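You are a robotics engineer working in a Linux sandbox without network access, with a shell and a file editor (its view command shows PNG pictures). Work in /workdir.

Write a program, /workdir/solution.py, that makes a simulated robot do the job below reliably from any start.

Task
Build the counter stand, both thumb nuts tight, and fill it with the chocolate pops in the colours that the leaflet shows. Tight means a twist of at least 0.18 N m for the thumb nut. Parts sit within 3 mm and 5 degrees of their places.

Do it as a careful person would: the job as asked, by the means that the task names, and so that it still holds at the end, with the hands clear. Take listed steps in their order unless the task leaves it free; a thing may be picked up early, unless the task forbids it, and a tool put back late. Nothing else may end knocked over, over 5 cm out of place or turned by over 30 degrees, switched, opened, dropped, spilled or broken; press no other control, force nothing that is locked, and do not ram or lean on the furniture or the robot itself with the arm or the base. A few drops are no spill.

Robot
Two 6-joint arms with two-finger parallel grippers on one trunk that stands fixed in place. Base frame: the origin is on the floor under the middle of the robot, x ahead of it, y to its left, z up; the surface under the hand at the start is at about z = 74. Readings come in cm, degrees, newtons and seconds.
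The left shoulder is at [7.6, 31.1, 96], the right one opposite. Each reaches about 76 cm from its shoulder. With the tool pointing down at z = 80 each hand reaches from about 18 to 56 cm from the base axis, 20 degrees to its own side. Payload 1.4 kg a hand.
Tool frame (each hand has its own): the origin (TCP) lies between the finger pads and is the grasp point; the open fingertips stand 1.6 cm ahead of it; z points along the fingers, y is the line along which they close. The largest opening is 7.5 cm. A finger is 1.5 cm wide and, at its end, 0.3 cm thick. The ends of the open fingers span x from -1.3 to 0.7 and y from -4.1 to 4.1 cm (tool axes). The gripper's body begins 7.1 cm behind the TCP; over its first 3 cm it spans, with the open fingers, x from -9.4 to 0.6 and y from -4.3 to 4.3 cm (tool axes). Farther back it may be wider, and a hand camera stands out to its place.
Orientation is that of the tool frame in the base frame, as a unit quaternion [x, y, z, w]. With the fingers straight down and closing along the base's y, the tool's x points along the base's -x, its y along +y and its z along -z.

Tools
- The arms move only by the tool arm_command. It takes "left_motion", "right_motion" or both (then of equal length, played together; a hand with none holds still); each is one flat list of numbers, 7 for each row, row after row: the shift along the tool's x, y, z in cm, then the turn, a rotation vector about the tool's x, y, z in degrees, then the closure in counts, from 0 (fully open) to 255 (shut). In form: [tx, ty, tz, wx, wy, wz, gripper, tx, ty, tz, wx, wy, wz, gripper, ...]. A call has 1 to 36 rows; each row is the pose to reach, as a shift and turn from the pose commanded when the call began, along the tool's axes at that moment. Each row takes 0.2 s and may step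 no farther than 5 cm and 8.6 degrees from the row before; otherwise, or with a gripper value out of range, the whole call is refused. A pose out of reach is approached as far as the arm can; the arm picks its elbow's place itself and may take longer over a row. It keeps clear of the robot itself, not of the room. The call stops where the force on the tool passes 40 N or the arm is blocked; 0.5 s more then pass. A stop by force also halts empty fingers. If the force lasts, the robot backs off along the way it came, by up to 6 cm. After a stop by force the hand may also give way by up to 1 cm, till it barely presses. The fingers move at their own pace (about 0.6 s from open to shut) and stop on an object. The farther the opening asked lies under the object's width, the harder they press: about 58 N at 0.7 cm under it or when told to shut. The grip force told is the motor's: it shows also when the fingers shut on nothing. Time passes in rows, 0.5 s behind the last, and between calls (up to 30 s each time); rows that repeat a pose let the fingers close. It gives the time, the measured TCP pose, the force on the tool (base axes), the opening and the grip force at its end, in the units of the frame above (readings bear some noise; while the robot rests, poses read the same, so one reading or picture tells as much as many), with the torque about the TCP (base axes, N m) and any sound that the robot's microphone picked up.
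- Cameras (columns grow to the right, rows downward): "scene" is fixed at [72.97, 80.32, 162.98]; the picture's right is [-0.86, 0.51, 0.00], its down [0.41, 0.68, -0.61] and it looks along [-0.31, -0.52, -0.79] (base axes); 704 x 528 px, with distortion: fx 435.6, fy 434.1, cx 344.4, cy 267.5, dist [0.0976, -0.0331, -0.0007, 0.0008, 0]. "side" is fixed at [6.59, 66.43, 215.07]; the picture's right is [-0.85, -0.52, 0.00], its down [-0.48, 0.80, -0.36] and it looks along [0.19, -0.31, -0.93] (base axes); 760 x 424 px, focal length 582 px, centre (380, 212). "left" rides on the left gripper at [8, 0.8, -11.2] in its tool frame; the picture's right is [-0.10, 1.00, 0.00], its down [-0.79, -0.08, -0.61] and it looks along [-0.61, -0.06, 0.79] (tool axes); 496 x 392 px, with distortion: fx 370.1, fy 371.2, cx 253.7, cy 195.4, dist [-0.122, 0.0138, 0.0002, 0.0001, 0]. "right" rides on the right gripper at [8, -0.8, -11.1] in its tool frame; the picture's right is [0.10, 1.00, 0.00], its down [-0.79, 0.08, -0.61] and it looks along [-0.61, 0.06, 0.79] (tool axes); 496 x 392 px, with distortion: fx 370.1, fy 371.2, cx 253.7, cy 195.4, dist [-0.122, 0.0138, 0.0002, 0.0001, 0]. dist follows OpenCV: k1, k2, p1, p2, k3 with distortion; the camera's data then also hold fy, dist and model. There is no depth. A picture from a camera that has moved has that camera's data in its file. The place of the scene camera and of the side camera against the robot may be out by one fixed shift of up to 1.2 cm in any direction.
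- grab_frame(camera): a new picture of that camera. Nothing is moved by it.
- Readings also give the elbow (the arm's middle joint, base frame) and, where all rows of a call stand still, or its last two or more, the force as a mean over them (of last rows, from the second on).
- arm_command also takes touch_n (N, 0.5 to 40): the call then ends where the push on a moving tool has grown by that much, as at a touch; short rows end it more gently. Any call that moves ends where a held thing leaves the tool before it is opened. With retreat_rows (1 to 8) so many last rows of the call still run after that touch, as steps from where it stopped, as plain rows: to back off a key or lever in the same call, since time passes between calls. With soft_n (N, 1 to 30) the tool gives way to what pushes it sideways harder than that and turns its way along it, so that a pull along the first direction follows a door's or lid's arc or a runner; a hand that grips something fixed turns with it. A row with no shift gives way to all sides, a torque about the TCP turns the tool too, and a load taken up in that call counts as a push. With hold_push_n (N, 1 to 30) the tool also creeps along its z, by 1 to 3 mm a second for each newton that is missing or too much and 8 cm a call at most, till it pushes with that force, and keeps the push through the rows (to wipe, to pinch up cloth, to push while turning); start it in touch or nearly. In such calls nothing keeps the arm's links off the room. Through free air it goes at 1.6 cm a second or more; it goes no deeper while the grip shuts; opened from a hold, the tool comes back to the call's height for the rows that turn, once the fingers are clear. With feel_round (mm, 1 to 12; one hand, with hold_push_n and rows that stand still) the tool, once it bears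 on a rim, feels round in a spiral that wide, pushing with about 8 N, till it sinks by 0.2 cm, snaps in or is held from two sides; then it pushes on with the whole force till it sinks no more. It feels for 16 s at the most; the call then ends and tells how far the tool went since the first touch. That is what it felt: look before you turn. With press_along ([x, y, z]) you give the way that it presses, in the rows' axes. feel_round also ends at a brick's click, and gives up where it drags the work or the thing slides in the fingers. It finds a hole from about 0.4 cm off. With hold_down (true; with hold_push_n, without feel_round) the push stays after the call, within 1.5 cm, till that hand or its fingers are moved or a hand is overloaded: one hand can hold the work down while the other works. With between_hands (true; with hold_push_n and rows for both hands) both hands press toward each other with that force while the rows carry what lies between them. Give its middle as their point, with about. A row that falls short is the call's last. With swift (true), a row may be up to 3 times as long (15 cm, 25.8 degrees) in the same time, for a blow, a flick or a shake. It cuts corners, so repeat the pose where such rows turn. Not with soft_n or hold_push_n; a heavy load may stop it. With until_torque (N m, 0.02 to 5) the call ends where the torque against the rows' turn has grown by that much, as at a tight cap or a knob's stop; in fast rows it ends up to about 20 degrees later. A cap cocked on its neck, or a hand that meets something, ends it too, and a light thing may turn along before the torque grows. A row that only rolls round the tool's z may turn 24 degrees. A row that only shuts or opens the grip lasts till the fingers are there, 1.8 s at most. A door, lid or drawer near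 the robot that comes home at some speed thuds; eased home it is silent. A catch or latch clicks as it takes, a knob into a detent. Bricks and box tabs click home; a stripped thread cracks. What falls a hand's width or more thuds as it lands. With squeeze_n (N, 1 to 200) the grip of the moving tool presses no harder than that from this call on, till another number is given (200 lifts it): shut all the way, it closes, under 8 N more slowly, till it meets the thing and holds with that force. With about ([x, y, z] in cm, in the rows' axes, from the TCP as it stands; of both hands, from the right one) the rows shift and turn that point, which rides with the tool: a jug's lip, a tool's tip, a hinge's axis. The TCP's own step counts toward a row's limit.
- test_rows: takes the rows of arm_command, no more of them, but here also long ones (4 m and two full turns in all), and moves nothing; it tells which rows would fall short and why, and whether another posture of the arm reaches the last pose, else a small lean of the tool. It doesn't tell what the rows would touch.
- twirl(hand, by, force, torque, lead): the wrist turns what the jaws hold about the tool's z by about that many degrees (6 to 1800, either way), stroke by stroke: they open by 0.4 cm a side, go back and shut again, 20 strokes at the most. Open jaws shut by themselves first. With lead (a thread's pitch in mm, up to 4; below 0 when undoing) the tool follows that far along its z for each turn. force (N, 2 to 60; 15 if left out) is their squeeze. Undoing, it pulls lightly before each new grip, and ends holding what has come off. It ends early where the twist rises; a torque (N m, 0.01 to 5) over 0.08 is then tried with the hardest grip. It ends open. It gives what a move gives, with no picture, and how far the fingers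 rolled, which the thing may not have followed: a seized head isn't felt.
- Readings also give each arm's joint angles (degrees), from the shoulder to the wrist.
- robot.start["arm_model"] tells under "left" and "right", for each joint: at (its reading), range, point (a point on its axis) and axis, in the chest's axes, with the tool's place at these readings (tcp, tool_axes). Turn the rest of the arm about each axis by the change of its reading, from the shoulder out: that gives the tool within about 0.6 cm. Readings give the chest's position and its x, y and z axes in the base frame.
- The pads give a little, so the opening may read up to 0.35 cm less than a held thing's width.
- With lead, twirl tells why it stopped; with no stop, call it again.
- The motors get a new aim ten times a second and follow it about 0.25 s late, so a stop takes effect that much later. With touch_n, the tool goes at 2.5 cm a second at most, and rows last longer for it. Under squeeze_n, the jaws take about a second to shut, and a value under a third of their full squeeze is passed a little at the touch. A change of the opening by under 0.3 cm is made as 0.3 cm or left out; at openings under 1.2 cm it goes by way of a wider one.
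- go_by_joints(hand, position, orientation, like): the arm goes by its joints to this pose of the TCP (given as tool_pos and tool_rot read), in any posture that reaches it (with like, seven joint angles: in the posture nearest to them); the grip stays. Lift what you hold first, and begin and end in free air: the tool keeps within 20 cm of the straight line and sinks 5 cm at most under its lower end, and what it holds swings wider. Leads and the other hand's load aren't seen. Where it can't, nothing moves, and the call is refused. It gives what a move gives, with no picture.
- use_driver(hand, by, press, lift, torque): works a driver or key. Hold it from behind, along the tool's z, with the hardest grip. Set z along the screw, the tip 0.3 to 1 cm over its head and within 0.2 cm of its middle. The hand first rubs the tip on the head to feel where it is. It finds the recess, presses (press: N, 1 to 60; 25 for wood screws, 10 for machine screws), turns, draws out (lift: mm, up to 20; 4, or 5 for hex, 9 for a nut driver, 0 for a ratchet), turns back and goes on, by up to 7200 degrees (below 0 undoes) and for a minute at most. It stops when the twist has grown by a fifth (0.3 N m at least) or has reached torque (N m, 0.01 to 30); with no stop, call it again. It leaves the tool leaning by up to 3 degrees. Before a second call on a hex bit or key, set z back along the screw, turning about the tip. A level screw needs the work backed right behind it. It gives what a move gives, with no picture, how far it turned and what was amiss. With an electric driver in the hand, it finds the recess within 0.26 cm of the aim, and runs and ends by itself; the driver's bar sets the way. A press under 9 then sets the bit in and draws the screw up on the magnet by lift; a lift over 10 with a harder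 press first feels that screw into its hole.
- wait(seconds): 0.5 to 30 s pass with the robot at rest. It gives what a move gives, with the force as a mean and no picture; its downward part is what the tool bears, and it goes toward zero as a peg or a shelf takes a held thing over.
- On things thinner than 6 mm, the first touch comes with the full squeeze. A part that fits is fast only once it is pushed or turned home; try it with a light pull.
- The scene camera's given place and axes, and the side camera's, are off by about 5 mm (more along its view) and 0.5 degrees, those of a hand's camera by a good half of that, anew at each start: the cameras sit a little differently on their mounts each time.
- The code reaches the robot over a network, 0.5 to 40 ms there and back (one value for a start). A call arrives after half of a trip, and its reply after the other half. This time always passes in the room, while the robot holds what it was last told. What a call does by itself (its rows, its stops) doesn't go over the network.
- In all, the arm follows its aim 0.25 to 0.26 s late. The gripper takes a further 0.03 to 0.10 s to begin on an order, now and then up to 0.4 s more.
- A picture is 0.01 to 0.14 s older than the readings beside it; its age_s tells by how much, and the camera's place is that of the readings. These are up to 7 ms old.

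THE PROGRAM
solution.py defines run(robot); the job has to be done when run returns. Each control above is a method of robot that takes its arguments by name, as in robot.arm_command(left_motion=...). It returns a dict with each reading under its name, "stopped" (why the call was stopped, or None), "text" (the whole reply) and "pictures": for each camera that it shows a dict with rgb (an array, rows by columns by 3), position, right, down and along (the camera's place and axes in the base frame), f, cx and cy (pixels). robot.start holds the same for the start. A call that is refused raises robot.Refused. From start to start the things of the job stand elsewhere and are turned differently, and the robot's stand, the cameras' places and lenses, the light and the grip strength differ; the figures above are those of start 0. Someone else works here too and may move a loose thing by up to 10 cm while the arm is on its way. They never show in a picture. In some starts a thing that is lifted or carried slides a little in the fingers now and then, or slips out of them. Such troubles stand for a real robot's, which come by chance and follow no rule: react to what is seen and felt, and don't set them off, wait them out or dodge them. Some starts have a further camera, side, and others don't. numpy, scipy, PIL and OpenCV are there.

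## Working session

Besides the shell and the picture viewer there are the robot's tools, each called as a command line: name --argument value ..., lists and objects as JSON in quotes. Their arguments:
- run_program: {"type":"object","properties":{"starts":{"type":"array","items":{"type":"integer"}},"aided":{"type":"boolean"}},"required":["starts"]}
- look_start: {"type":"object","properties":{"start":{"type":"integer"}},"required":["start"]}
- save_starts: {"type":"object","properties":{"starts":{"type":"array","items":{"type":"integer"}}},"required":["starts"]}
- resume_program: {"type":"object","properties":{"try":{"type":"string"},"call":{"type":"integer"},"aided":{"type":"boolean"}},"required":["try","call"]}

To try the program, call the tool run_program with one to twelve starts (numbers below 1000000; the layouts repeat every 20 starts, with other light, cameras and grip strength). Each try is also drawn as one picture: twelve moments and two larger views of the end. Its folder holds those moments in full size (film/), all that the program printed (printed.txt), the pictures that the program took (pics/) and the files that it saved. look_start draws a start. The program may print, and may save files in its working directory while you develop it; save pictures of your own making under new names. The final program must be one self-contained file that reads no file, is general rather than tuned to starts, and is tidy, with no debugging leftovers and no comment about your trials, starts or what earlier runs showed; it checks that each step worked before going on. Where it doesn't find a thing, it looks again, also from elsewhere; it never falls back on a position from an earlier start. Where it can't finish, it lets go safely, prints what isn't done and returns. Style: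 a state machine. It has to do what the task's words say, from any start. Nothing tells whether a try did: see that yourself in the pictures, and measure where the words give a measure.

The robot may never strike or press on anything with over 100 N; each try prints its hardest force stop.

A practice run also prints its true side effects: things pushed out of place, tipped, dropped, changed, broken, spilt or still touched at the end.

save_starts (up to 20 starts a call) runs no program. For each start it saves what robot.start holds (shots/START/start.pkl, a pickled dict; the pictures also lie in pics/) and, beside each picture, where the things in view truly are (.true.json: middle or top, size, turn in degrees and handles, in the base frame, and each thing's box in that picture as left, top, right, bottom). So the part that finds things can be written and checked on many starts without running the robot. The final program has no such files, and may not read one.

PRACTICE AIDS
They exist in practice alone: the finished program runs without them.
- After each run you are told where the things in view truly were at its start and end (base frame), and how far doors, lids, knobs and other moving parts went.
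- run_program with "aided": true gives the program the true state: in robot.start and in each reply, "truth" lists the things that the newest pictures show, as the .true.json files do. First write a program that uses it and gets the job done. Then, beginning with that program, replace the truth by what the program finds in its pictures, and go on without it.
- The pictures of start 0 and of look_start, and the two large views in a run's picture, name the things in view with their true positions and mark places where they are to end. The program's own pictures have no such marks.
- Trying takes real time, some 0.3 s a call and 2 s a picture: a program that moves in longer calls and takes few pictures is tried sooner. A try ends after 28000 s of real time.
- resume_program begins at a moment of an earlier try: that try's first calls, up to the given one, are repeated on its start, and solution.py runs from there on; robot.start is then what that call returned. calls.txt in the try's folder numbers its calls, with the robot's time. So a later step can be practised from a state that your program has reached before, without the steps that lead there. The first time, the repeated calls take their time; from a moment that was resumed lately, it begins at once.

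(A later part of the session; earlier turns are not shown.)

```bash
cd /workdir; cat src/p7.py
```

```text
# ------------------------------------------------------------------------------------- handling

SQUEEZE = {'pillar': 25, 'nut': 40, 'shelf': 40, 'stick': 30, 'slack': 3, **dict.fromkeys(FLAVOURS, 5)}
LEAD = np.array([1, 1, 1, 0.4, 0.4, 0])

# A nut drops onto its rod to LEAD_IN above its seat and turns about THREAD degrees from there.
# Twists are in N m; TIGHT leaves a margin over the 0.18 asked for, yet does not swing the stand.
LEAD_IN, THREAD, SNUG, TIGHT = 0.7, 2000, 0.11, 0.3
FINGERTIPS = vec(0, [-1.5, 1.5], 1.2)

# The points of a thing, in its own frame, that have to find a rod or a socket.
PROBES = {'pillar': vec(0, 0, [-PILLAR_HEIGHT / 2]), 'nut': vec(0, 0, [-NUT_HEIGHT / 2]),
          'shelf': vec(0, [ROD_Y, -ROD_Y], -SHELF_THICK / 2), **dict.fromkeys(FLAVOURS, vec(0, 0, [-STICK]))}


class Hold:
    """A thing in a hand: its pose in the tool's frame, its width there, the opening, and where it came from."""

    def __init__(self, hand, kind, grip, width, gap, origin):
        self.hand, self.kind, self.grip, self.width, self.gap, self.origin = hand, kind, grip, width, gap, origin

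    @property
    def by_ball(self):
        return self.kind in FLAVOURS and self.width > BALL

    def square(self):
        """Makes the grip such as the flat pads force it to be, and gives the doubt that is left about it."""
        if self.kind != 'shelf':
            axis = self.grip[:3, 2] * ([1, 1, 1] if self.by_ball else [1, 0, 1])
            self.grip = along(self.grip[:3, 3] * [1, 0, 1], axis, self.grip[:3, 0])
        turn = [4, 6, 4] if self.by_ball else [1.5, 3, 1.5] if self.kind == 'shelf' else [0.6, 3, 0.6]
        return spread(turn, [0.3, 0.1, 0.3])


class Hands:
    """Taking things and putting them."""

    def __init__(self, rig, scene, planner):
        self.rig, self.scene, self.planner = rig, scene, planner
        self.hold = None

    def own_picture(self, hand):
        """A picture that tells where things are against the hand itself."""
        picture = self.rig.picture(hand)
        picture.doubt = Calibration.SCATTER
        return picture

    def find_again(self, hand, thing):
        """Corrects the pose of a loose thing that lies before the hand."""
        doubt = spread([3, 3, 5], [0.45] * 3) if thing.kind in FLAVOURS else spread([0.7, 0.7, 2], [0.5, 0.5, 0.2])
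        seen, merit = refit([self.own_picture(hand)], thing.kind, thing.pose, doubt, 22)
        if merit < 0.3:
            raise Setback('the %s is not where it was' % thing.kind)
        thing.pose = seen

    def lookout(self, hand, ready, thing):
        """The pose, at or above the one ready for a grip, from which the hand's camera sees most of the thing."""
        rig, rises = self.rig, np.arange(0, 7.0)
        poses, solids = shifted(ready, vec(0, 0, rises)), self.scene.solids(thing)
        q, margin = rig.calibration.joints(hand, poses)
        cameras, spheres = rig.calibration.camera(hand, q), place_spheres(thing.pose, spheres_of(thing.kind))
        shown = self.scene.share_in_view(hand, cameras, spheres[:, :3]) & in_sight(cameras[:, :3, 3], spheres[:, :3], solids, 0.5)
        free = np.logical_and.accumulate((margin > 1) & (rig.room(hand, q, solids) > 0.2))
        return poses[np.argmax(free * (1 + np.average(shown, 1, spheres[:, 3]) - 0.03 * rises))]

    def approach(self, hand, thing, tool, back):
        """Goes to a tool pose by way of one behind it, both corrected by a look at the thing. Gives the pose."""
        rig, expected = self.rig, thing.pose
        rig.travel(hand, rig.posture(hand, self.lookout(hand, tool @ back, thing)), self.scene.solids(), 0.8)
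        self.find_again(hand, thing)
        twist = twist_to(expected, thing.pose)
        tool = shifted(turned(tool, twist[:3] * EZ, expected[:3, 3]), twist[3:])
        rig.resync(hand)
        rig.trace(hand, np.concatenate([straight(rig.tool(hand), tool @ back), straight(tool @ back, tool)[1:]]), 0.3)
        rig.settle(hand, tool, FINGERTIPS, 0.12, 3)
        return tool

    def drag(self, thing, stroke):
        """Lays the shut fingertips behind a thing and draws them along."""
        rig, hand = self.rig, stroke.hand
        rig.set_gap(hand, SHUT)
        tool = self.approach(hand, thing, shifted(stroke.first, EZ), pose(p=2 * stroke.first[2, :3]))
        for _ in range(4):
            rig.slide(hand, shifted(rig.aimed(hand), (tool - rig.tool(hand))[:3, 3] - 1.1 * EZ), 0.2)
        rig.slide(hand, shifted(rig.aimed(hand), stroke.shift + 0.7 * unit(stroke.shift)), 0.12)
        rig.slide(hand, shifted(rig.tool(hand), 4 * EZ), 0.3)

    def pick(self, thing, plan):
        rig, scene, hand, tool = self.rig, self.scene, plan.hand, thing.pose @ inv(plan.grip)
        self.planner.tried.append(tool)
        rig.set_gap(hand, plan.width + SPARE_GAP)
        self.approach(hand, thing, tool, pose(p=-BACK_OFF * EZ))
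        gap = rig.set_gap(hand, 0, SQUEEZE[thing.kind if plan.width > 1 else 'stick'])
        if abs(gap - plan.width + 0.1) > 0.3:
            raise Setback('the fingers did not close on the %s' % thing.kind)
        grip = inv(rig.tool(hand)) @ thing.pose
        grip[1, 3] = plan.grip[1, 3]
        self.hold = Hold(hand, thing.kind, grip, plan.width, gap, thing.pose)
        scene.loose.remove(thing)
        rig.load[hand] = place_spheres(grip, spheres_of(thing.kind))
        self.withdraw(hand, 3)
        self.measure_in_hand()
        self.planner.tried.pop()

    def withdraw(self, hand, least=0):
        """Draws a hand out from among the things until there is room round it; straight up if it holds one."""
        rig, tool = self.rig, self.rig.tool(hand)
        ways = EZ[None] if len(rig.load[hand]) else unit([-tool[:3, 2], EZ - tool[:3, 2], EZ])
        lengths = np.arange(0, 11, 0.5)
        poses = shifted(tool, ways[:, None] * lengths[:, None])
        q, margin = rig.calibration.joints(hand, poses)
        room = np.minimum(rig.room(hand, q, self.scene.solids()), 1) + 0.05 * np.minimum(margin, 0)
        way = room[:, :10].mean(1).argmax()
        end = np.argmax(np.where(lengths < least, -np.inf, room[way] - 0.03 * lengths))
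        if end:
            rig.slide(hand, poses[way, end], 0.25)

    def holding(self):
        """Whether the thing is still in the hand; forgets it if not."""
        hold = self.hold
        if hold and abs(self.rig.gap(hold.hand) - hold.gap) > min(0.45, hold.gap / 2):
            self.hold, self.rig.load[hold.hand] = None, NO_LOAD
        return self.hold is not None

    def check_hold(self):
        kind = self.hold.kind
        if not self.holding():
            raise Setback('the %s left the hand' % kind)

    def measure_in_hand(self):
        self.measure([self.own_picture(self.hold.hand)])

    def measure(self, pictures):
        """Sees how the thing sits in the hand, and looks farther afield if it seems to have slid."""
        self.check_hold()
        rig, hold = self.rig, self.hold
        tool, best = rig.tool(hold.hand), (None, 0)
        axes = np.kron(np.eye(2), tool[:3, :3])
        doubt = axes @ hold.square() @ axes.T
        for scale in (1, 2.2):
            if best[1] < 0.45:
                seen, merit = refit(pictures, hold.kind, tool @ hold.grip, scale ** 2 * doubt, 14 * scale)
                best = (seen, merit) if merit > 1.2 * best[1] else best
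        if best[1] < 0.2:
            raise Setback('the %s is not seen in the hand' % hold.kind)
        hold.grip = inv(tool) @ best[0]
        rig.load[hold.hand] = place_spheres(hold.grip, spheres_of(hold.kind))

    def plan_put(self, place):
        hold = self.hold
        return self.planner.puts(hold.hand, hold.grip[None], np.array([hold.width]), np.zeros(1), place, self.scene.solids(), 0)

    def station_watcher(self):
        """Brings the free hand's camera to where it sees the held thing from the side, and the stand."""
        rig, scene, hold = self.rig, self.scene, self.hold
        hand, T = OTHER[hold.hand], rig.tool(hold.hand) @ hold.grip
        probes = apply(T, PROBES[hold.kind])
        focus = np.vstack([probes, probes - EZ * 1.2, probes + EZ * 1.2, T[:3, 3] + 1.6 * EZ])
        rim = apply(scene.stand, grid([-7.5, 7.5], np.linspace(-15.5, 15.5, 6), [BASE_TOP]))
        postures, cameras = rig.viewpoints(hand, (2 * focus.mean(0) + rim.mean(0)) / 3, 22, 55, 15)
        eyes, arm = cameras[:, :3, 3], rig.spheres(hold.hand, load=NO_LOAD)
        shown = [scene.share_in_view(hand, cameras, points) & ~hidden(eyes[:, None], points, arm) for points in (focus, rim)]
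        lines = eyes - probes.mean(0)
        own = unit(rig.calibration.camera(hold.hand, rig.q(hold.hand))[:3, 3] - probes.mean(0))
        merits = (80 * (shown[0] & in_sight(eyes, focus, scene.solids(), 0)).mean(1) + 30 * shown[1].mean(1)
                  + 25 * norm(np.cross(unit(lines), own)) - 15 * np.abs(unit(lines)[:, 2] - 0.5) - 0.7 * norm(lines)
                  - 1.5 * effort(rig.q(hand), postures))
        scene.go_to_best(hand, postures, merits, scene.unexplored() + rig.arm_solids(hold.hand, 3))

    def look_at_work(self, hand):
        """Pictures from the watching hand and the working hand."""
        held = [Thing(self.hold.kind, self.rig.tool(hand) @ self.hold.grip)] if self.hold else []
        pictures = self.scene.update([self.scene.look(h, held) for h in (OTHER[hand], hand)])
        if all(p.on_stand is None for p in pictures):
            raise Setback('the stand is not where it was')
        return pictures

    def above(self, seat, height):
        """The tool pose that holds the thing so high above a seat given in the stand's frame."""
        return shifted(self.scene.stand @ seat, height * EZ) @ inv(self.hold.grip)

    def bring(self, place):
        """Carries the thing over its place. Gives the place in the stand's frame, with the spin chosen."""
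        rig, scene, hand = self.rig, self.scene, self.hold.hand
        plan = self.plan_put(place)
        if plan is None:
            raise Setback('the %s cannot be put from this grip' % self.hold.kind)
        seat = inv(scene.stand) @ plan.target
        if rig.gap(OTHER[hand]) > 1:
            rig.set_gap(OTHER[hand], SHUT)
        rig.travel(hand, rig.posture(hand, self.above(seat, place.entry + HOVER + 0.4)), scene.solids(), 0.6)
        self.station_watcher()
        return seat

    def line_up(self, seat, height):
        """Holds the thing true above its seat, as two cameras see it."""
        rig, hold = self.rig, self.hold
        for _ in range(4):
            self.measure(self.look_at_work(hold.hand))
            tool, probes = self.above(seat, height), apply(hold.grip, PROBES[hold.kind])
            twist = twist_to(rig.tool(hold.hand), tool)
            if norm(twist[:3]) < 2.5 and norm(twist[3:] * [1, 1, 0.5]) < 0.6:
                return
            rig.settle(hold.hand, tool, probes, 0.2, 2)

    def miss(self, goal):
        """The twist that is wanting to a goal, its shift taken halfway between the hand and the held thing's end."""
        now, probes = self.rig.tool(self.hold.hand), apply(self.hold.grip, PROBES[self.hold.kind])
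        error = twist_to(now, goal)
        error[3:] = 0.5 * error[3:] + 0.5 * (apply(goal, probes) - apply(now, probes)).mean(0)
        return error

    def lower(self, goal, mouth, run_up=0.6):
        """Sinks the tool on the upright line to a goal, slowest about the height of the mouth.

        Ends there or where the tool is held up, and gives the height that is left.
        """
        rig, hand, trail = self.rig, self.hold.hand, []
        lead = np.clip(twist_to(rig.tool(hand), rig.aimed(hand)), -LEAD, LEAD)
        while True:
            self.check_hold()
            height, level = (T[2, 3] - goal[2, 3] for T in (rig.tool(hand), rig.aimed(hand)))
            trail.append((level, height))
            earlier = [then for aim, then in trail if level + 0.7 < aim <= trail[0][0] - run_up]
            if height < -0.15 or height - level > 1.5 or earlier and earlier[-1] - height < 0.2:
                return height
            lead = np.clip(lead + 0.6 * self.miss(goal) * (len(trail) > 1), -LEAD, LEAD)
            step = np.clip(0.5 * min(abs(level - mouth), max(level, 0)), 0.25, 1.0)
            rig.slide(hand, shifted(twisted(goal, lead), (level - step) * EZ), 0.3)

    def rub(self, goal):
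        """Draws the held thing to and fro, star-wise, over the rod that holds it up. Tells whether it sank."""
        rig, hand = self.rig, self.hold.hand
        centre, top, misses = rig.aimed(hand), rig.tool(hand)[2, 3], [np.zeros(3)]
        for turn, reach in enumerate(np.linspace(0.4, 0.9, 10)):
            rig.slide(hand, shifted(centre, reach * heading(165 * turn)), 0.07)
            self.check_hold()
            if rig.tool(hand)[2, 3] < top - 0.25:
                return True
            misses.append(self.miss(goal)[3:] * [1, 1, 0])
            centre = shifted(centre, 0.2 * (misses[-1] + misses[-2]))
        return False

    def in_socket(self, seat):
        """Whether the cameras see the stick of the held pop down in the socket of its seat."""
        self.measure(self.look_at_work(self.hold.hand))
        point = (SOCKET - STICK) * EZ
        miss = apply(self.rig.tool(self.hold.hand) @ self.hold.grip, point) - apply(self.scene.stand @ seat, point)
        return norm(miss[:2]) < 0.6 and miss[2] < 0.7

    def let_go(self):
        rig, hold = self.rig, self.hold
        now, aim = rig.tool(hold.hand), rig.aimed(hold.hand)
        rig.slide(hold.hand, shifted(now, max(aim[2, 3] - now[2, 3], -0.15) * EZ))
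        rig.set_gap(hold.hand, hold.width + RELEASE_GAP)
        self.hold, rig.load[hold.hand] = None, NO_LOAD
        rig.slide(hold.hand, rig.tool(hold.hand) @ pose(p=-3.4 * EZ), 0.3)

    def insert(self, place):
        """Brings the held thing onto its rod or into its socket. Gives its seat in the stand's frame."""
        rig, hold = self.rig, self.hold
        seat, mouth = self.bring(place), place.entry
        near = {'nut': 0.22, 'pillar': mouth - 1.5}.get(hold.kind, 0.35)
        for attempt in range(5):
            self.line_up(seat, mouth + HOVER)
            goal = shifted(self.above(seat, 0), 0.15 * heading(120 * attempt) * (attempt > 1))
            rig.resync(hold.hand)
            left = self.lower(goal, mouth)
            while left > near and hold.kind not in FLAVOURS and self.rub(goal):
                left = self.lower(goal, mouth, 0)
            if hold.kind == 'pillar' and 0.35 < left < near:
                rig.set_gap(hold.hand, 0, SQUEEZE['slack'])
                self.lower(goal, mouth, 0)
            self.scene.calibration.new_place(0.15)
            if self.in_socket(seat) if hold.kind in FLAVOURS else left < near:
                return seat
            rig.slide(hold.hand, shifted(goal, (mouth + HOVER + 0.4) * EZ), 0.2)
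        raise Setback('the %s did not go in' % hold.kind)

    def set_down(self, place):
        """Sets the held thing down on the table."""
        rig, scene, hold = self.rig, self.scene, self.hold
        plan = self.plan_put(place)
        if plan is None:
            raise Setback('the %s cannot be set down from this grip' % hold.kind)
        rig.travel(hold.hand, rig.posture(hold.hand, shifted(plan.target @ inv(hold.grip), 2.5 * EZ)), scene.solids(), 0.6)
        self.measure_in_hand()
        rig.resync(hold.hand)
        self.lower(plan.target @ inv(hold.grip), 0)
        thing = Thing(hold.kind, plan.target)
        scene.loose.append(thing)
        self.let_go()
        self.find_again(hold.hand, thing)

    def nut_height(self, hand, slot):
        """How high the hand's camera sees a nut above its seat."""
        scene, nut = self.scene, self.scene.mounted[slot]
        scene.calibration.new_place(0.2)
        picture = scene.look(hand)
        seen, merit = refit([picture], 'nut', scene.stand @ nut.pose, spread([1] * 3, [0.06, 0.06, 0.25]), 14)
        if merit < 0.2:
            raise Setback('the nut is not seen on its rod')
        nut.pose = pose(p=[slot.x, slot.y, seen[2, 3] - TABLE])
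        return nut.point[2] - slot.z

    def wind(self, hand, first, centre, span, press, idling):
        """One stroke on a nut, in small steps once it is snug. Tells whether the nut came tight.

        Idling lists the twists read while the nut ran free, which are the arm's own friction.
        """
        rig, angle, twists, wary, tight = self.rig, 0, [0], 0, False
        rig.settle(hand, first, FINGERTIPS, 0.15, 2)
        if abs(rig.set_gap(hand, 0, SQUEEZE['nut']) - NUT_WIDTH) > 0.3:
            raise Setback('the fingers did not close on the nut')
        while angle < span - 1 and not tight:
            arc = np.linspace(angle, min(angle + (2.5 if wary else 75), span), 15)[1:]
            poses = shifted(turned(first, vec(0, 0, -arc), centre), -press * EZ)
            whole = rig.trace(hand, poses, 0.8, until_torque=1.0 if wary else 0.15)
            reached = (bearing(first[:3, 1]) - bearing(rig.tool(hand)[:3, 1]) + 30) % 360 - 30
            angle = arc[-1] if whole else max(reached, angle + 0.5)
            if whole and not wary:
                idling.append(rig.twist(hand))
            twists.append(rig.twist(hand) - np.median(idling))
            wary = 5 if twists[-1] > SNUG or not whole else max(wary - 1, 0)
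            tight = min(twists[-2:]) > TIGHT or min(twists[-6:]) > 0.7 * TIGHT
            if rig.gap(hand) < NUT_WIDTH - 0.35:
                raise Setback('the fingers slid off the nut')
        rig.slide(hand, shifted(rig.tool(hand), 0.3 * EZ))
        rig.set_gap(hand, NUT_WIDTH + STROKE_GAP)
        return tight

    def screw(self, slot):
        """Runs a nut down its rod, stroke by stroke, until it is tight."""
        rig, scene, seat = self.rig, self.scene, np.array(slot[1:4])
        hand, first, span = self.planner.stroke(apply(scene.stand, seat), scene.solids(but=slot))
        first, height, idling = inv(scene.stand) @ first, LEAD_IN, [0.04]
        rig.park(OTHER[hand], scene.solids())
        rig.set_gap(hand, NUT_WIDTH + STROKE_GAP)
        rig.travel(hand, rig.posture(hand, scene.stand @ first @ pose(p=-BACK_OFF * EZ)), scene.solids(), 0.8)
        self.nut_height(hand, slot)
        rig.resync(hand)
        rig.slide(hand, scene.stand @ shifted(first, (height + 0.3) * EZ), 0.3)
        for _ in range(int(1.7 * THREAD / span) + 1):
            height = np.clip((height - LEAD_IN * span / THREAD + self.nut_height(hand, slot)) / 2, 0, LEAD_IN)
            start = shifted(first, height * EZ)
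            if self.wind(hand, scene.stand @ start, apply(scene.stand, seat), span, 0.4 * height, idling):
                break
            back = shifted(turned(start, vec(0, 0, np.linspace(-span, 0, 45)[1:]), seat), 0.3 * EZ)
            if not rig.trace(hand, scene.stand @ back, 1.0, until_torque=0.25):
                raise Setback('the open fingers caught on something')
        else:
            raise Setback('the nut does not come tight')
        rig.slide(hand, rig.tool(hand) @ pose(p=-3.4 * EZ), 0.3)
        scene.calibration.new_place(0.5)
        if self.nut_height(hand, slot) > 0.35:
            raise Setback('the nut is stuck above the shelf')

    def free(self):
        """After a setback: opens fingers that have caught something by chance, and draws both hands back."""
        rig = self.rig
        for hand in HANDS:
            if rig.grip[hand] == closure(0) and not (self.holding() and self.hold.hand == hand):
                rig.set_gap(hand, rig.gap(hand) + RELEASE_GAP)
            self.withdraw(hand, 4 * (rig.tool(hand)[2, 3] < TABLE + SHELF_TOP + STICK + 3))

    def give_up(self):
        """Lowers a thing that is still held onto whatever is under it, and lets it go."""
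        if self.holding():
            tool = self.rig.tool(self.hold.hand)
            self.lower(shifted(tool, (TABLE - tool[2, 3]) * EZ), 0)
            self.let_go()
```

```bash
cd /workdir; cat src/p8.py src/p6.py
```

```text
# ---------------------------------------------------------------------------------- the machine

# A place on the stand: the kind that belongs there, its middle, and how deep it goes on or in.
Slot = namedtuple('Slot', 'kind x y z entry')
RODS = (ROD_Y, -ROD_Y)
FRAME = ([Slot('pillar', ROW_X, y, BASE_TOP + PILLAR_HEIGHT / 2, ROD_TOP - BASE_TOP) for y in RODS]
         + [Slot('shelf', ROW_X, 0, SHELF_TOP - SHELF_THICK / 2, ROD_TOP - SHELF_TOP + SHELF_THICK)]
         + [Slot('nut', ROW_X, y, SHELF_TOP + NUT_HEIGHT / 2, ROD_TOP - SHELF_TOP) for y in RODS])
SOCKETS = [(ROW_X, y, SHELF_TOP + STICK) for y in SHELF_ROW] + [(-ROW_X, y, BASE_TOP + STICK) for y in BASE_ROW]


PATIENCE = 6


class Job:
    """The state machine. Each state is a method that gives the next one; a setback leads to recover."""

    def __init__(self, robot):
        self.rig = Rig(robot)
        self.scene, self.planner = Scene(self.rig), Planner(self.rig)
        self.hands = Hands(self.rig, self.scene, self.planner)
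        self.slots, self.done, self.endangered, self.setbacks, self.drags = [], set(), [], Counter(), Counter()
        self.slot, self.thing, self.plan, self.resting = None, None, None, None
        self.troubles = (Setback, robot.Refused, ValueError, IndexError, cv2.error)

    def run(self, state):
        while state:
            try:
                state = state()
            except self.troubles as trouble:
                print('%s: %s' % (state.__name__, trouble))
                self.setbacks[self.slot] += 1
                state = self.recover if self.setbacks[self.slot] < PATIENCE + 4 else self.finish

    def place(self, slot):
        spins = np.array([0, 180.0]) if slot.kind == 'shelf' else ANY_SPIN
        short = LEAD_IN * (slot.kind == 'nut')
        return Place(self.scene.stand @ pose(p=slot[1:4] + short * EZ), slot.entry - short, spins)

    def finished_stand(self):
        return [solid for slot in self.slots for solid in solids_of(slot.kind, self.place(slot).pose)]

    def seen_at(self, slot, seat, pictures):
        """The thing that the pictures show at a slot, in the stand's frame, and whether it sits there well."""
        stand = self.scene.stand
        slack = 1.5 if slot.kind in FLAVOURS else 1
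        seen, merit = refit(pictures, slot.kind, stand @ seat, slack ** 2 * spread([2] * 3, [0.3, 0.3, 0.2]), 12 * slack)
        thing = Thing(slot.kind, inv(stand) @ seen, merit)
        miss = (apply(thing.pose, PROBES[slot.kind]) - apply(seat, PROBES[slot.kind])) * [0.7, 0.7, 1]
        return thing, merit > 0.15 and norm(miss).max() < 0.45 * slack and angle_between(thing.pose[:3, 2], EZ) < 12

    def confirm(self, slot, seat, pictures):
        """Makes sure that a thing sits at its slot, with closer looks where the pictures leave doubt."""
        scene = self.scene
        scene.mounted[slot] = Thing(slot.kind, seat)
        for _ in range(4):
            if pictures and self.seen_at(slot, seat, pictures[-2:])[1]:
                return
            points = place_spheres(scene.stand @ seat, spheres_of(slot.kind))[:, :3]
            pictures = pictures + [scene.close_look(points, 20, scene.solids(slot), earlier=pictures)]
        del scene.mounted[slot]
        self.done.discard(slot)
        raise Setback('the %s does not sit in its place' % slot.kind)

    # ---- ways to get at one of some things; each gives the state that sets about it, or None

    def plan_direct(self, things, slot):
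        plans = [(self.planner.direct(thing, self.place(slot), self.scene.solids(thing)), thing) for thing in things]
        self.plan, self.thing = max(plans, key=lambda pair: pair[0].merit if pair[0] else -np.inf)
        self.resting = None
        return self.plan and self.pick

    def plan_relay(self, things, slot, bold=False):
        planner, scene = self.planner, self.scene
        for self.thing in things:
            solids = scene.solids(self.thing)
            holds = {hand: planner.takes(hand, self.thing, solids, bold) for hand in HANDS}
            self.plan = planner.relay(holds, slot.kind, self.place(slot), scene.spots, solids, self.finished_stand())
            if self.plan:
                self.resting = Place(self.plan.target, 0.5, ANY_SPIN)
                return self.pick
        return None

    def plan_drag(self, things, most):
        for self.thing in things:
            self.plan = self.drags[self.thing.kind] < most and self.planner.drag(self.thing, self.scene.solids(self.thing))
            if self.plan:
                return self.drag
        return None

    # ---- the states

    def start(self):
        for hand in HANDS:
            self.scene.measure_fingers(hand)
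        self.scene.find_stand()
        for hand in HANDS:
            self.scene.calibrate(hand)
        return self.survey

    def survey(self):
        scene = self.scene
        try:
            scene.sweep(scene.cells())
            scene.take_stock()
        finally:
            scene.pictures = []
        if not self.slots:
            pops = [Slot(flavour, *at, SOCKET) for flavour, at in zip(scene.read_leaflet(), SOCKETS)]
            far = {slot: min(norm(self.place(slot).pose[:3, 3] - shoulder(hand)) for hand in HANDS) for slot in pops}
            self.slots = FRAME + sorted(pops, key=lambda slot: (-slot.x * scene.stand[0, 0], -far[slot]))
        fixed = solids_of('base', scene.stand) + [s for thing in scene.fixtures for s in thing.solids] + self.finished_stand()
        self.endangered = [thing for thing in scene.loose if thing.kind in FLAVOURS + ('nut',)
                           and not self.planner.can_take(thing, fixed)]
        return self.choose

    def choose(self):
        scene = self.scene
        waiting = [slot for slot in self.slots if slot not in self.done and (slot in FRAME or self.setbacks[slot] < PATIENCE)]
        if not waiting or self.setbacks[waiting[0]] >= PATIENCE:
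            return self.check
        self.slot = slot = waiting[0]
        if slot in scene.mounted:
            return self.screw
        for thing in self.endangered:
            homes = [home for home in waiting if home.kind == thing.kind]
            state = thing in scene.loose and homes and (self.plan_relay([thing], homes[-1]) or self.plan_drag([thing], 2))
            if state:
                return state
        things = [thing for thing in scene.loose if thing.kind == slot.kind]
        if not things:
            raise Setback('no %s was found' % slot.kind)
        state = (self.plan_direct(things, slot) or self.plan_relay(things, slot) or self.plan_drag(things, 2)
                 or self.plan_relay(things, slot, bold=True) or self.plan_drag(things, 5))
        if not state:
            raise Setback('no %s can be taken' % slot.kind)
        return state

    def drag(self):
        self.drags[self.thing.kind] += 1
        self.hands.drag(self.thing, self.plan)
        return self.survey

    def pick(self):
        self.hands.pick(self.thing, self.plan)
        return self.set_down if self.resting else self.put

    def set_down(self):
        self.hands.set_down(self.resting)
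        return self.choose

    def put(self):
        hands, slot, hand = self.hands, self.slot, self.hands.hold.hand
        if hands.plan_put(self.place(slot)) is None:
            return self.put_aside
        seat = hands.insert(self.place(slot))
        hands.let_go()
        self.scene.mounted[slot] = Thing(slot.kind, seat)
        self.confirm(slot, seat, hands.look_at_work(hand))
        if slot.kind != 'nut':
            self.done.add(slot)
        return self.choose

    def put_aside(self):
        """Chooses where to set the held thing down, so as to take it anew."""
        scene, hold = self.scene, self.hands.hold
        holds = {hold.hand: (hold.grip[None], np.array([hold.width]), np.zeros(1))}
        plan = self.planner.relay(holds, hold.kind, self.place(self.slot), scene.spots, scene.solids(), self.finished_stand())
        self.resting = Place(plan.target, 0.5, ANY_SPIN) if plan else Place(hold.origin, 0.5, np.zeros(1))
        return self.set_down

    def screw(self):
        self.hands.screw(self.slot)
        self.done.add(self.slot)
        return self.choose

    def recover(self):
        """Draws back, finds the stand again, and goes on with what is held or looks over the table anew."""
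        scene, hands = self.scene, self.hands
        hands.free()
        if not self.slots and len(scene.calibration.sights) < 12:
            return self.start
        idle = [hand for hand in HANDS if not len(self.rig.load[hand])]
        for hand in idle:
            if self.rig.set_gap(hand, SHUT, SQUEEZE['slack']) > SHUT + 0.4:
                self.rig.set_gap(hand, self.rig.gap(hand) + RELEASE_GAP)
                raise Setback('something is between the fingers')
        scene.calibration.new_place(4)
        scene.find_stand(idle)
        if hands.hold:
            return self.put_aside if self.resting or self.setbacks[self.slot] % 2 == 0 else self.put
        if self.slot in scene.mounted and self.slot not in self.done:
            self.confirm(self.slot, scene.mounted[self.slot].pose, [])
            if self.slot.kind != 'nut':
                self.done.add(self.slot)
            return self.choose
        return self.survey

    def check(self):
        """Looks over the finished stand."""
        scene, pictures = self.scene, []
        shown = [slot for slot in self.slots if slot in self.done and slot.kind != 'pillar']
        for hand in HANDS:
            self.rig.set_gap(hand, SHUT)
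        for _ in range(2 * bool(shown)):
            points = apply(scene.stand, [slot[1:4] for slot in shown])
            pictures.append(scene.close_look(points + 2 * EZ, 28, [], earlier=pictures))
        for self.slot in shown:
            self.confirm(self.slot, scene.mounted[self.slot].pose, pictures)
        return self.finish

    def finish(self):
        """Lets go, takes the arms away and tells what is not done."""
        hands = self.hands
        for step in (hands.free, hands.give_up, *[partial(self.rig.park, hand, self.scene.unexplored()) for hand in HANDS]):
            try:
                step()
            except self.troubles as trouble:
                print('finish: %s' % trouble)
        left = ['%s at y = %+.0f cm' % (slot.kind, slot.y) for slot in self.slots if slot not in self.done]
        print('Not done: ' + (', '.join(left) or 'the whole job') if left or not self.slots else 'The stand is built and filled.')


def run(robot):
    job = Job(robot)
    job.run(job.start)

# ------------------------------------------------------------------------------------ the scene

class Scene:
    """What is known of the table, and the looking that it takes to know it."""

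    def __init__(self, rig):
        self.rig, self.calibration = rig, rig.calibration
        self.leaflet, self.fixtures, self.loose, self.spots = None, [], [], np.zeros((0, 3))
        self.mounted = {}
        self.pictures = []

    @property
    def stand(self):
        return self.calibration.stand

    @property
    def built(self):
        """The things that are on the stand."""
        return [Thing(thing.kind, self.stand @ thing.pose) for thing in self.mounted.values()]

    @property
    def stand_shape(self):
        shape, threads = list(BASE_SHAPE), dict(THREADS)
        for slot, thing in self.mounted.items():
            if slot.kind == 'shelf':
                shape += placed(SHELF_SHAPE, thing.pose)
            if slot.kind == 'nut':
                del threads[slot.y]
        return shape + list(threads.values())

    def solids(self, but=None):
        """All that stands in the way, but for one loose thing or the thing in one slot."""
        things = self.fixtures + [thing for slot, thing in zip(self.mounted, self.built) if slot != but] + self.loose
        return solids_of('base', self.stand) + [solid for thing in things if thing is not but for solid in thing.solids]

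    def unexplored(self):
        """The known solids, and all the room that things not yet found may take."""
        low = [Unknown(*block(flat(60, 20), 60, 100, -60, 12))]
        if self.leaflet is not None:
            return low + self.solids() + [block(self.leaflet @ PAGE @ pose(p=30 * EX), 20, 100, -10, 42)]
        front = self.stand[0, 3] + 14 if self.calibration.places else 50
        return low + [Unknown(*block(flat(front, 20) @ PAGE @ pose(p=40 * EX), 40, 100, -40, 32))]

    def look(self, hand, held=(), roughly=False):
        picture = self.rig.picture(hand)
        if self.calibration.places:
            self.register(picture, held, roughly)
        return picture

    def register(self, picture, held=(), roughly=False):
        """Fits a picture to the stand, which also improves the calibration."""
        stand, camera, doubt, free = self.stand, picture.camera, picture.doubt, picture.free
        sigma = np.sqrt(np.diag(doubt))
        reach = 3 + 14 * norm(sigma[:3]) + 28 * norm(sigma[3:])
        unsure = roughly and reach > 22
        if unsure:
            picture.camera = aim_at_stand(picture, self.stand_shape, stand)
        picture.free = picture.apart_from([thing for thing in self.built if thing.kind != 'shelf'] + list(held))
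        seen, weight, agree = fit_camera(picture, self.stand_shape, stand, min(reach, 22))
        picture.free, count, share = free, agree.sum(), agree.sum() / max(len(agree), 1)
        if unsure:
            ends = picture.sees(apply(stand, grid([-5, 0, 5], [-16, 16], [1]))).reshape(3, 2).any(0).all()
            good = ends and count >= 50 and share > 0.6
        else:
            good = count >= 50 and share > 0.45 or len(held) and count >= 12 and share > 0.65
        if not good:
            picture.camera, picture.doubt = camera, doubt
            return False
        picture.on_stand = inv(stand) @ picture.camera
        self.calibration.add_sight(picture.hand, picture.q, seen, weight)
        picture.camera = self.stand @ picture.on_stand
        return True

    def update(self, pictures):
        """Brings the cameras of pictures in line with the latest calibration."""
        for p in pictures:
            if p.on_stand is None:
                p.camera, p.doubt = self.calibration.camera(p.hand, p.q), self.calibration.camera_doubt(p.hand, p.q)
            else:
                p.camera = self.stand @ p.on_stand
        return pictures

    def go_to_best(self, hand, postures, merits, solids):
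        """Goes to the best of the postures that is free, if there is one."""
        ranked = postures[np.argsort(-merits)[:np.isfinite(merits).sum()]][:600]
        return any(self.rig.reach(hand, q, solids) for q in ranked[self.rig.room(hand, ranked, solids) > 1.5][:40:8])

    def look_from(self, hand, postures, merits, solids, roughly=False):
        if not self.go_to_best(hand, postures, merits, solids):
            raise Setback('no place to look from')
        return self.look(hand, roughly=roughly)

    def share_in_view(self, hand, cameras, points):
        """Which points each camera pose would have in the free part of its picture."""
        lens, local = self.rig.lenses[hand], apply(inv(cameras), points)
        free = open_view(lens, hand, round(self.rig.gap(hand), 1))
        return (sample(free, lens.project(local)) > 0.9) & (local[..., 2] > 5)

    def measure_fingers(self, hand):
        """Learns from the open fingertips how the camera sits on the hand."""
        self.rig.set_gap(hand, OPEN)
        picture = self.rig.picture(hand)
        picture.camera, picture.doubt = camera_mount(hand), spread(Calibration.SIGMA[19:])
        picture.free, picture.blockers = np.ones_like(picture.free), picture.blockers[:0]
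        seen, weight, agree = fit_camera(picture, FINGERTIP_SHAPE, np.eye(4), 20)
        if agree.mean() > 0.45:
            weight = weight @ np.linalg.inv(np.eye(6) + spread([0.1] * 3, [0.05] * 3) @ weight)
            self.calibration.finger_sights[hand].append((twist_to(camera_mount(hand), seen), weight))
        self.rig.set_gap(hand, SHUT)

    def base_views(self, hand, T, near):
        """Postures that look at a base at T, with merits for seeing all of it from above."""
        postures, cameras = self.rig.viewpoints(hand, apply(T, 2 * EZ), near, 48, 40)
        whole = self.share_in_view(hand, cameras, apply(T, grid([-9, 0, 9], [-18, -6, 6, 18], [2]))).mean(1)
        return postures, whole + unit(cameras[:, :3, 3] - T[:3, 3])[:, 2]

    def find_stand(self, hands=HANDS):
        """Looks over the table until a picture shows the base well."""
        model = self.calibration
        guess = self.stand if model.places else flat(46, 20)
        for attempt in range(12):
            hand = min(hands, key=lambda h: norm(shoulder(h) - guess[:3, 3]))
            postures, merits = self.base_views(hand, guess, 40)
            merits = 10 * merits - effort(self.rig.q(hand), postures)
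            picture = self.look_from(hand, postures, merits, self.unexplored(), True)
            if picture.on_stand is not None:
                return
            score, T = match_stand([picture], Overhead([15, -50], [85, 90], 0.5))
            if score > 0.6:
                if model.places and T[:3, 0] @ self.stand[:3, 0] < 0:
                    T = T @ pose(rot(180 * EZ))
                turn = (bearing(T[:3, 0]) - model.places[-1][2] + 180) % 360 - 180 if model.places else bearing(T[:3, 0])
                model.new_place(20, np.array([T[0, 3], T[1, 3], turn + (model.places[-1][2] if model.places else 0)]))
                picture.doubt = picture.doubt + spread([0.1, 0.1, 2], [1, 1, 0.1])
                if self.register(picture, roughly=True):
                    return
                del model.places[-1], model.drifts[-1]
            guess = T if score > 0.3 and attempt % 3 != 2 else flat(*RNG.uniform([36, -15], [54, 55]))
        raise Setback('the base of the stand was not found')

    def calibrate(self, hand, count=6):
        """Views of the base from postures that differ widely."""
        for _ in range(count + 6):
            done = [s.q for s in self.calibration.sights if s.hand == hand]
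            if len(done) >= count:
                return
            postures, merits = self.base_views(hand, self.stand, 27 if len(done) > 1 else 38)
            novelty = np.min([norm((postures - q) * [0, 1, 1, 1, 1, 0.6]) for q in done], 0) if done else 0
            merits = novelty - 14 * effort(self.rig.q(hand), postures) + (50 if len(done) > 1 else 200) * merits
            self.pictures.append(self.look_from(hand, postures, merits, self.unexplored(), True))
        raise Setback('the %s camera could not make out the base' % hand)

    def cells(self):
        """Points all over the part of the table that the arms can reach."""
        cells = grid(np.arange(-22, 31, 3), np.arange(-60, 61, 3), [TABLE + 1.5]) + self.stand[:3, 3] * [1, 1, 0]
        return cells[np.min([norm((cells - shoulder(hand))[:, :2]) for hand in HANDS], 0) < 76]

    def sweep(self, cells, times=2):
        """Takes more pictures until the cells have been seen well so many times."""
        def shown(hand, cameras):
            lines = cameras[:, None, :3, 3] - cells
            return self.share_in_view(hand, cameras, cells) & (norm(lines) < 58) & (unit(lines)[..., 2] > 0.55)

        solids = self.unexplored()
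        need = times - sum((shown(p.hand, p.camera[None])[0] for p in self.pictures), np.zeros(len(cells)))
        for _ in range(30):
            if (need > 0).mean() < 0.01:
                return
            options = []
            for hand in HANDS:
                targets = cells[RNG.choice(np.flatnonzero(need > 0), 1500)]
                postures, cameras = self.rig.viewpoints(hand, targets, 30, 50, 40, 1500)
                free = self.rig.room(hand, postures, solids) > 1.5
                gains = shown(hand, cameras[free]) @ np.clip(need, 0, 2)
                options.append((hand, postures[free], gains / (3 + effort(self.rig.q(hand), postures[free]))))
            hand, postures, merits = max(options, key=lambda option: option[2].max(initial=0))
            if merits.max(initial=0) < 0.002 * len(cells):
                return
            self.pictures.append(self.look_from(hand, postures, merits, solids))
            need -= shown(hand, self.pictures[-1].camera[None])[0]

    def close_look(self, points, near, solids, hands=HANDS, facing=EZ, earlier=()):
        """A picture of some points from nearby, from about the facing direction and unlike earlier ones."""
        centre, options = points.mean(0), []
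        for hand in hands:
            postures, cameras = self.rig.viewpoints(hand, centre, near, 50, 15)
            eyes = cameras[:, :3, 3]
            shown = self.share_in_view(hand, cameras, points) & in_sight(eyes, points, solids)
            novelty = np.min([np.minimum(angle_between(eyes - centre, p.eye - centre), 40) for p in earlier] or [0], 0)
            merits = (60 * shown.mean(1) - norm(eyes - centre) - angle_between(eyes - centre, facing) / 4 + novelty / 2
                      - 2 * effort(self.rig.q(hand), postures))
            options.append((hand, postures, np.where(self.rig.room(hand, postures, self.unexplored()) > 1.5, merits, -np.inf)))
        return self.look_from(*max(options, key=lambda option: option[2].max(initial=-np.inf)), self.unexplored())

    def find_fixtures(self, view):
        """The leaflet and the drying blocks."""
        pictures = self.pictures
        score, T = match_leaflet(pictures, view)
        if score < 0.5:
            raise Setback('the leaflet was not found')
        showing = nearest_views(pictures, apply(T, 15 * EY), 3) + nearest_views(pictures, apply(T, -15 * EY), 3)
        self.leaflet = fit_thing(showing, SHAPES['leaflet'], T, spread([0.1, 0.1, 2], [1, 1, 0.1]), 12).pose
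        self.fixtures = [Thing('leaflet', self.leaflet)] + [thing for thing in self.fixtures if thing.kind == 'rest']
        for T in match_box(pictures, view, lambda p: p.colour('paper'), 4.8, 12.5, 2.6, 3):
            fit = fit_thing(nearest_views(pictures, T[:3, 3]), SHAPES['block'], T, spread([0.1, 0.1, 3], [0.8, 0.8, 0.1]), 10)
            if agreement(fit) > 0.4:
                self.fixtures.append(Thing('block', fit.pose))

    def find_shelf(self, view):
        """The loose shelf, and the rest on which it lies."""
        for T in match_box(self.pictures, view, woodwork, 2, 14.8, 2.2, 2):
            if distance(apply(T, EZ), solids_of('base', self.stand)) > 0:
                fit = fit_thing(nearest_views(self.pictures, T[:3, 3]), SHELF_SHAPE, shifted(T, 1.7 * EZ),
                                spread([2, 6, 3], [0.8, 0.8, 0.5]), 10)
                if agreement(fit) > 0.3:
                    self.loose.append(Thing('shelf', fit.pose))
                    if not any(thing.kind == 'rest' for thing in self.fixtures):
                        self.fixtures.append(Thing('rest', flat(*fit.pose[:2, 3], bearing(fit.pose[:3, 0]))))
                    return

    def take_stock(self):
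        """Makes out everything that lies about from the pictures, and looks closer at what is doubtful."""
        view, self.loose = Overhead(self.stand[:2, 3] - [26, 64], self.stand[:2, 3] + [34, 64]), []
        self.update(self.pictures)
        self.find_fixtures(view)
        if not any(thing.kind == 'shelf' for thing in self.built):
            self.find_shelf(view)
        large = self.solids()
        small = spot(self.pictures, view, large, self.leaflet)
        doubtful = [thing for thing in small if thing.merit < 0.5 or not thing.whole or thing.point[2] > TABLE + 3]
        for thing in doubtful:
            for _ in range(2):
                around = thing.point + 5 * heading(np.arange(0, 360, 60)) * (thing.kind in FLAVOURS) + EZ
                self.pictures.append(self.close_look(around, 22, large, earlier=self.pictures[-1:]))
        self.loose += spot(self.update(self.pictures), view, large, self.leaflet) if doubtful else small
        table, seen = view.lay(self.pictures, lambda p: p.colour('table'), 0)
        bare = ndimage.distance_transform_edt((table[..., 0] > 0.45) & (seen > 0.1)) * view.step > 2.5
        self.spots = view.points(0)[::3, ::3][bare[::3, ::3]]

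    def read_leaflet(self):
        """The flavours that the leaflet's view from above shows, for the shelf's sockets and then the base's."""
        dots = DIAGRAM_SCALE * np.vstack([vec(ROW_X, SHELF_ROW, 0), vec(-ROW_X, BASE_ROW, 0)])
        T, pictures, readings = self.leaflet @ DIAGRAM, [], []
        for _ in range(5):
            frame = apply(T, grid([-3.5, 3.5], [-6, 0, 6], [0.5]))
            pictures.append(self.close_look(frame, 20, self.solids(), facing=T[:3, 2], earlier=pictures))
            readings.append(read_dots(pictures[-1], T, dots))
            if readings[-1] and readings.count(readings[-1]) > 1:
                return readings[-1]
        raise Setback('the leaflet could not be read')
```

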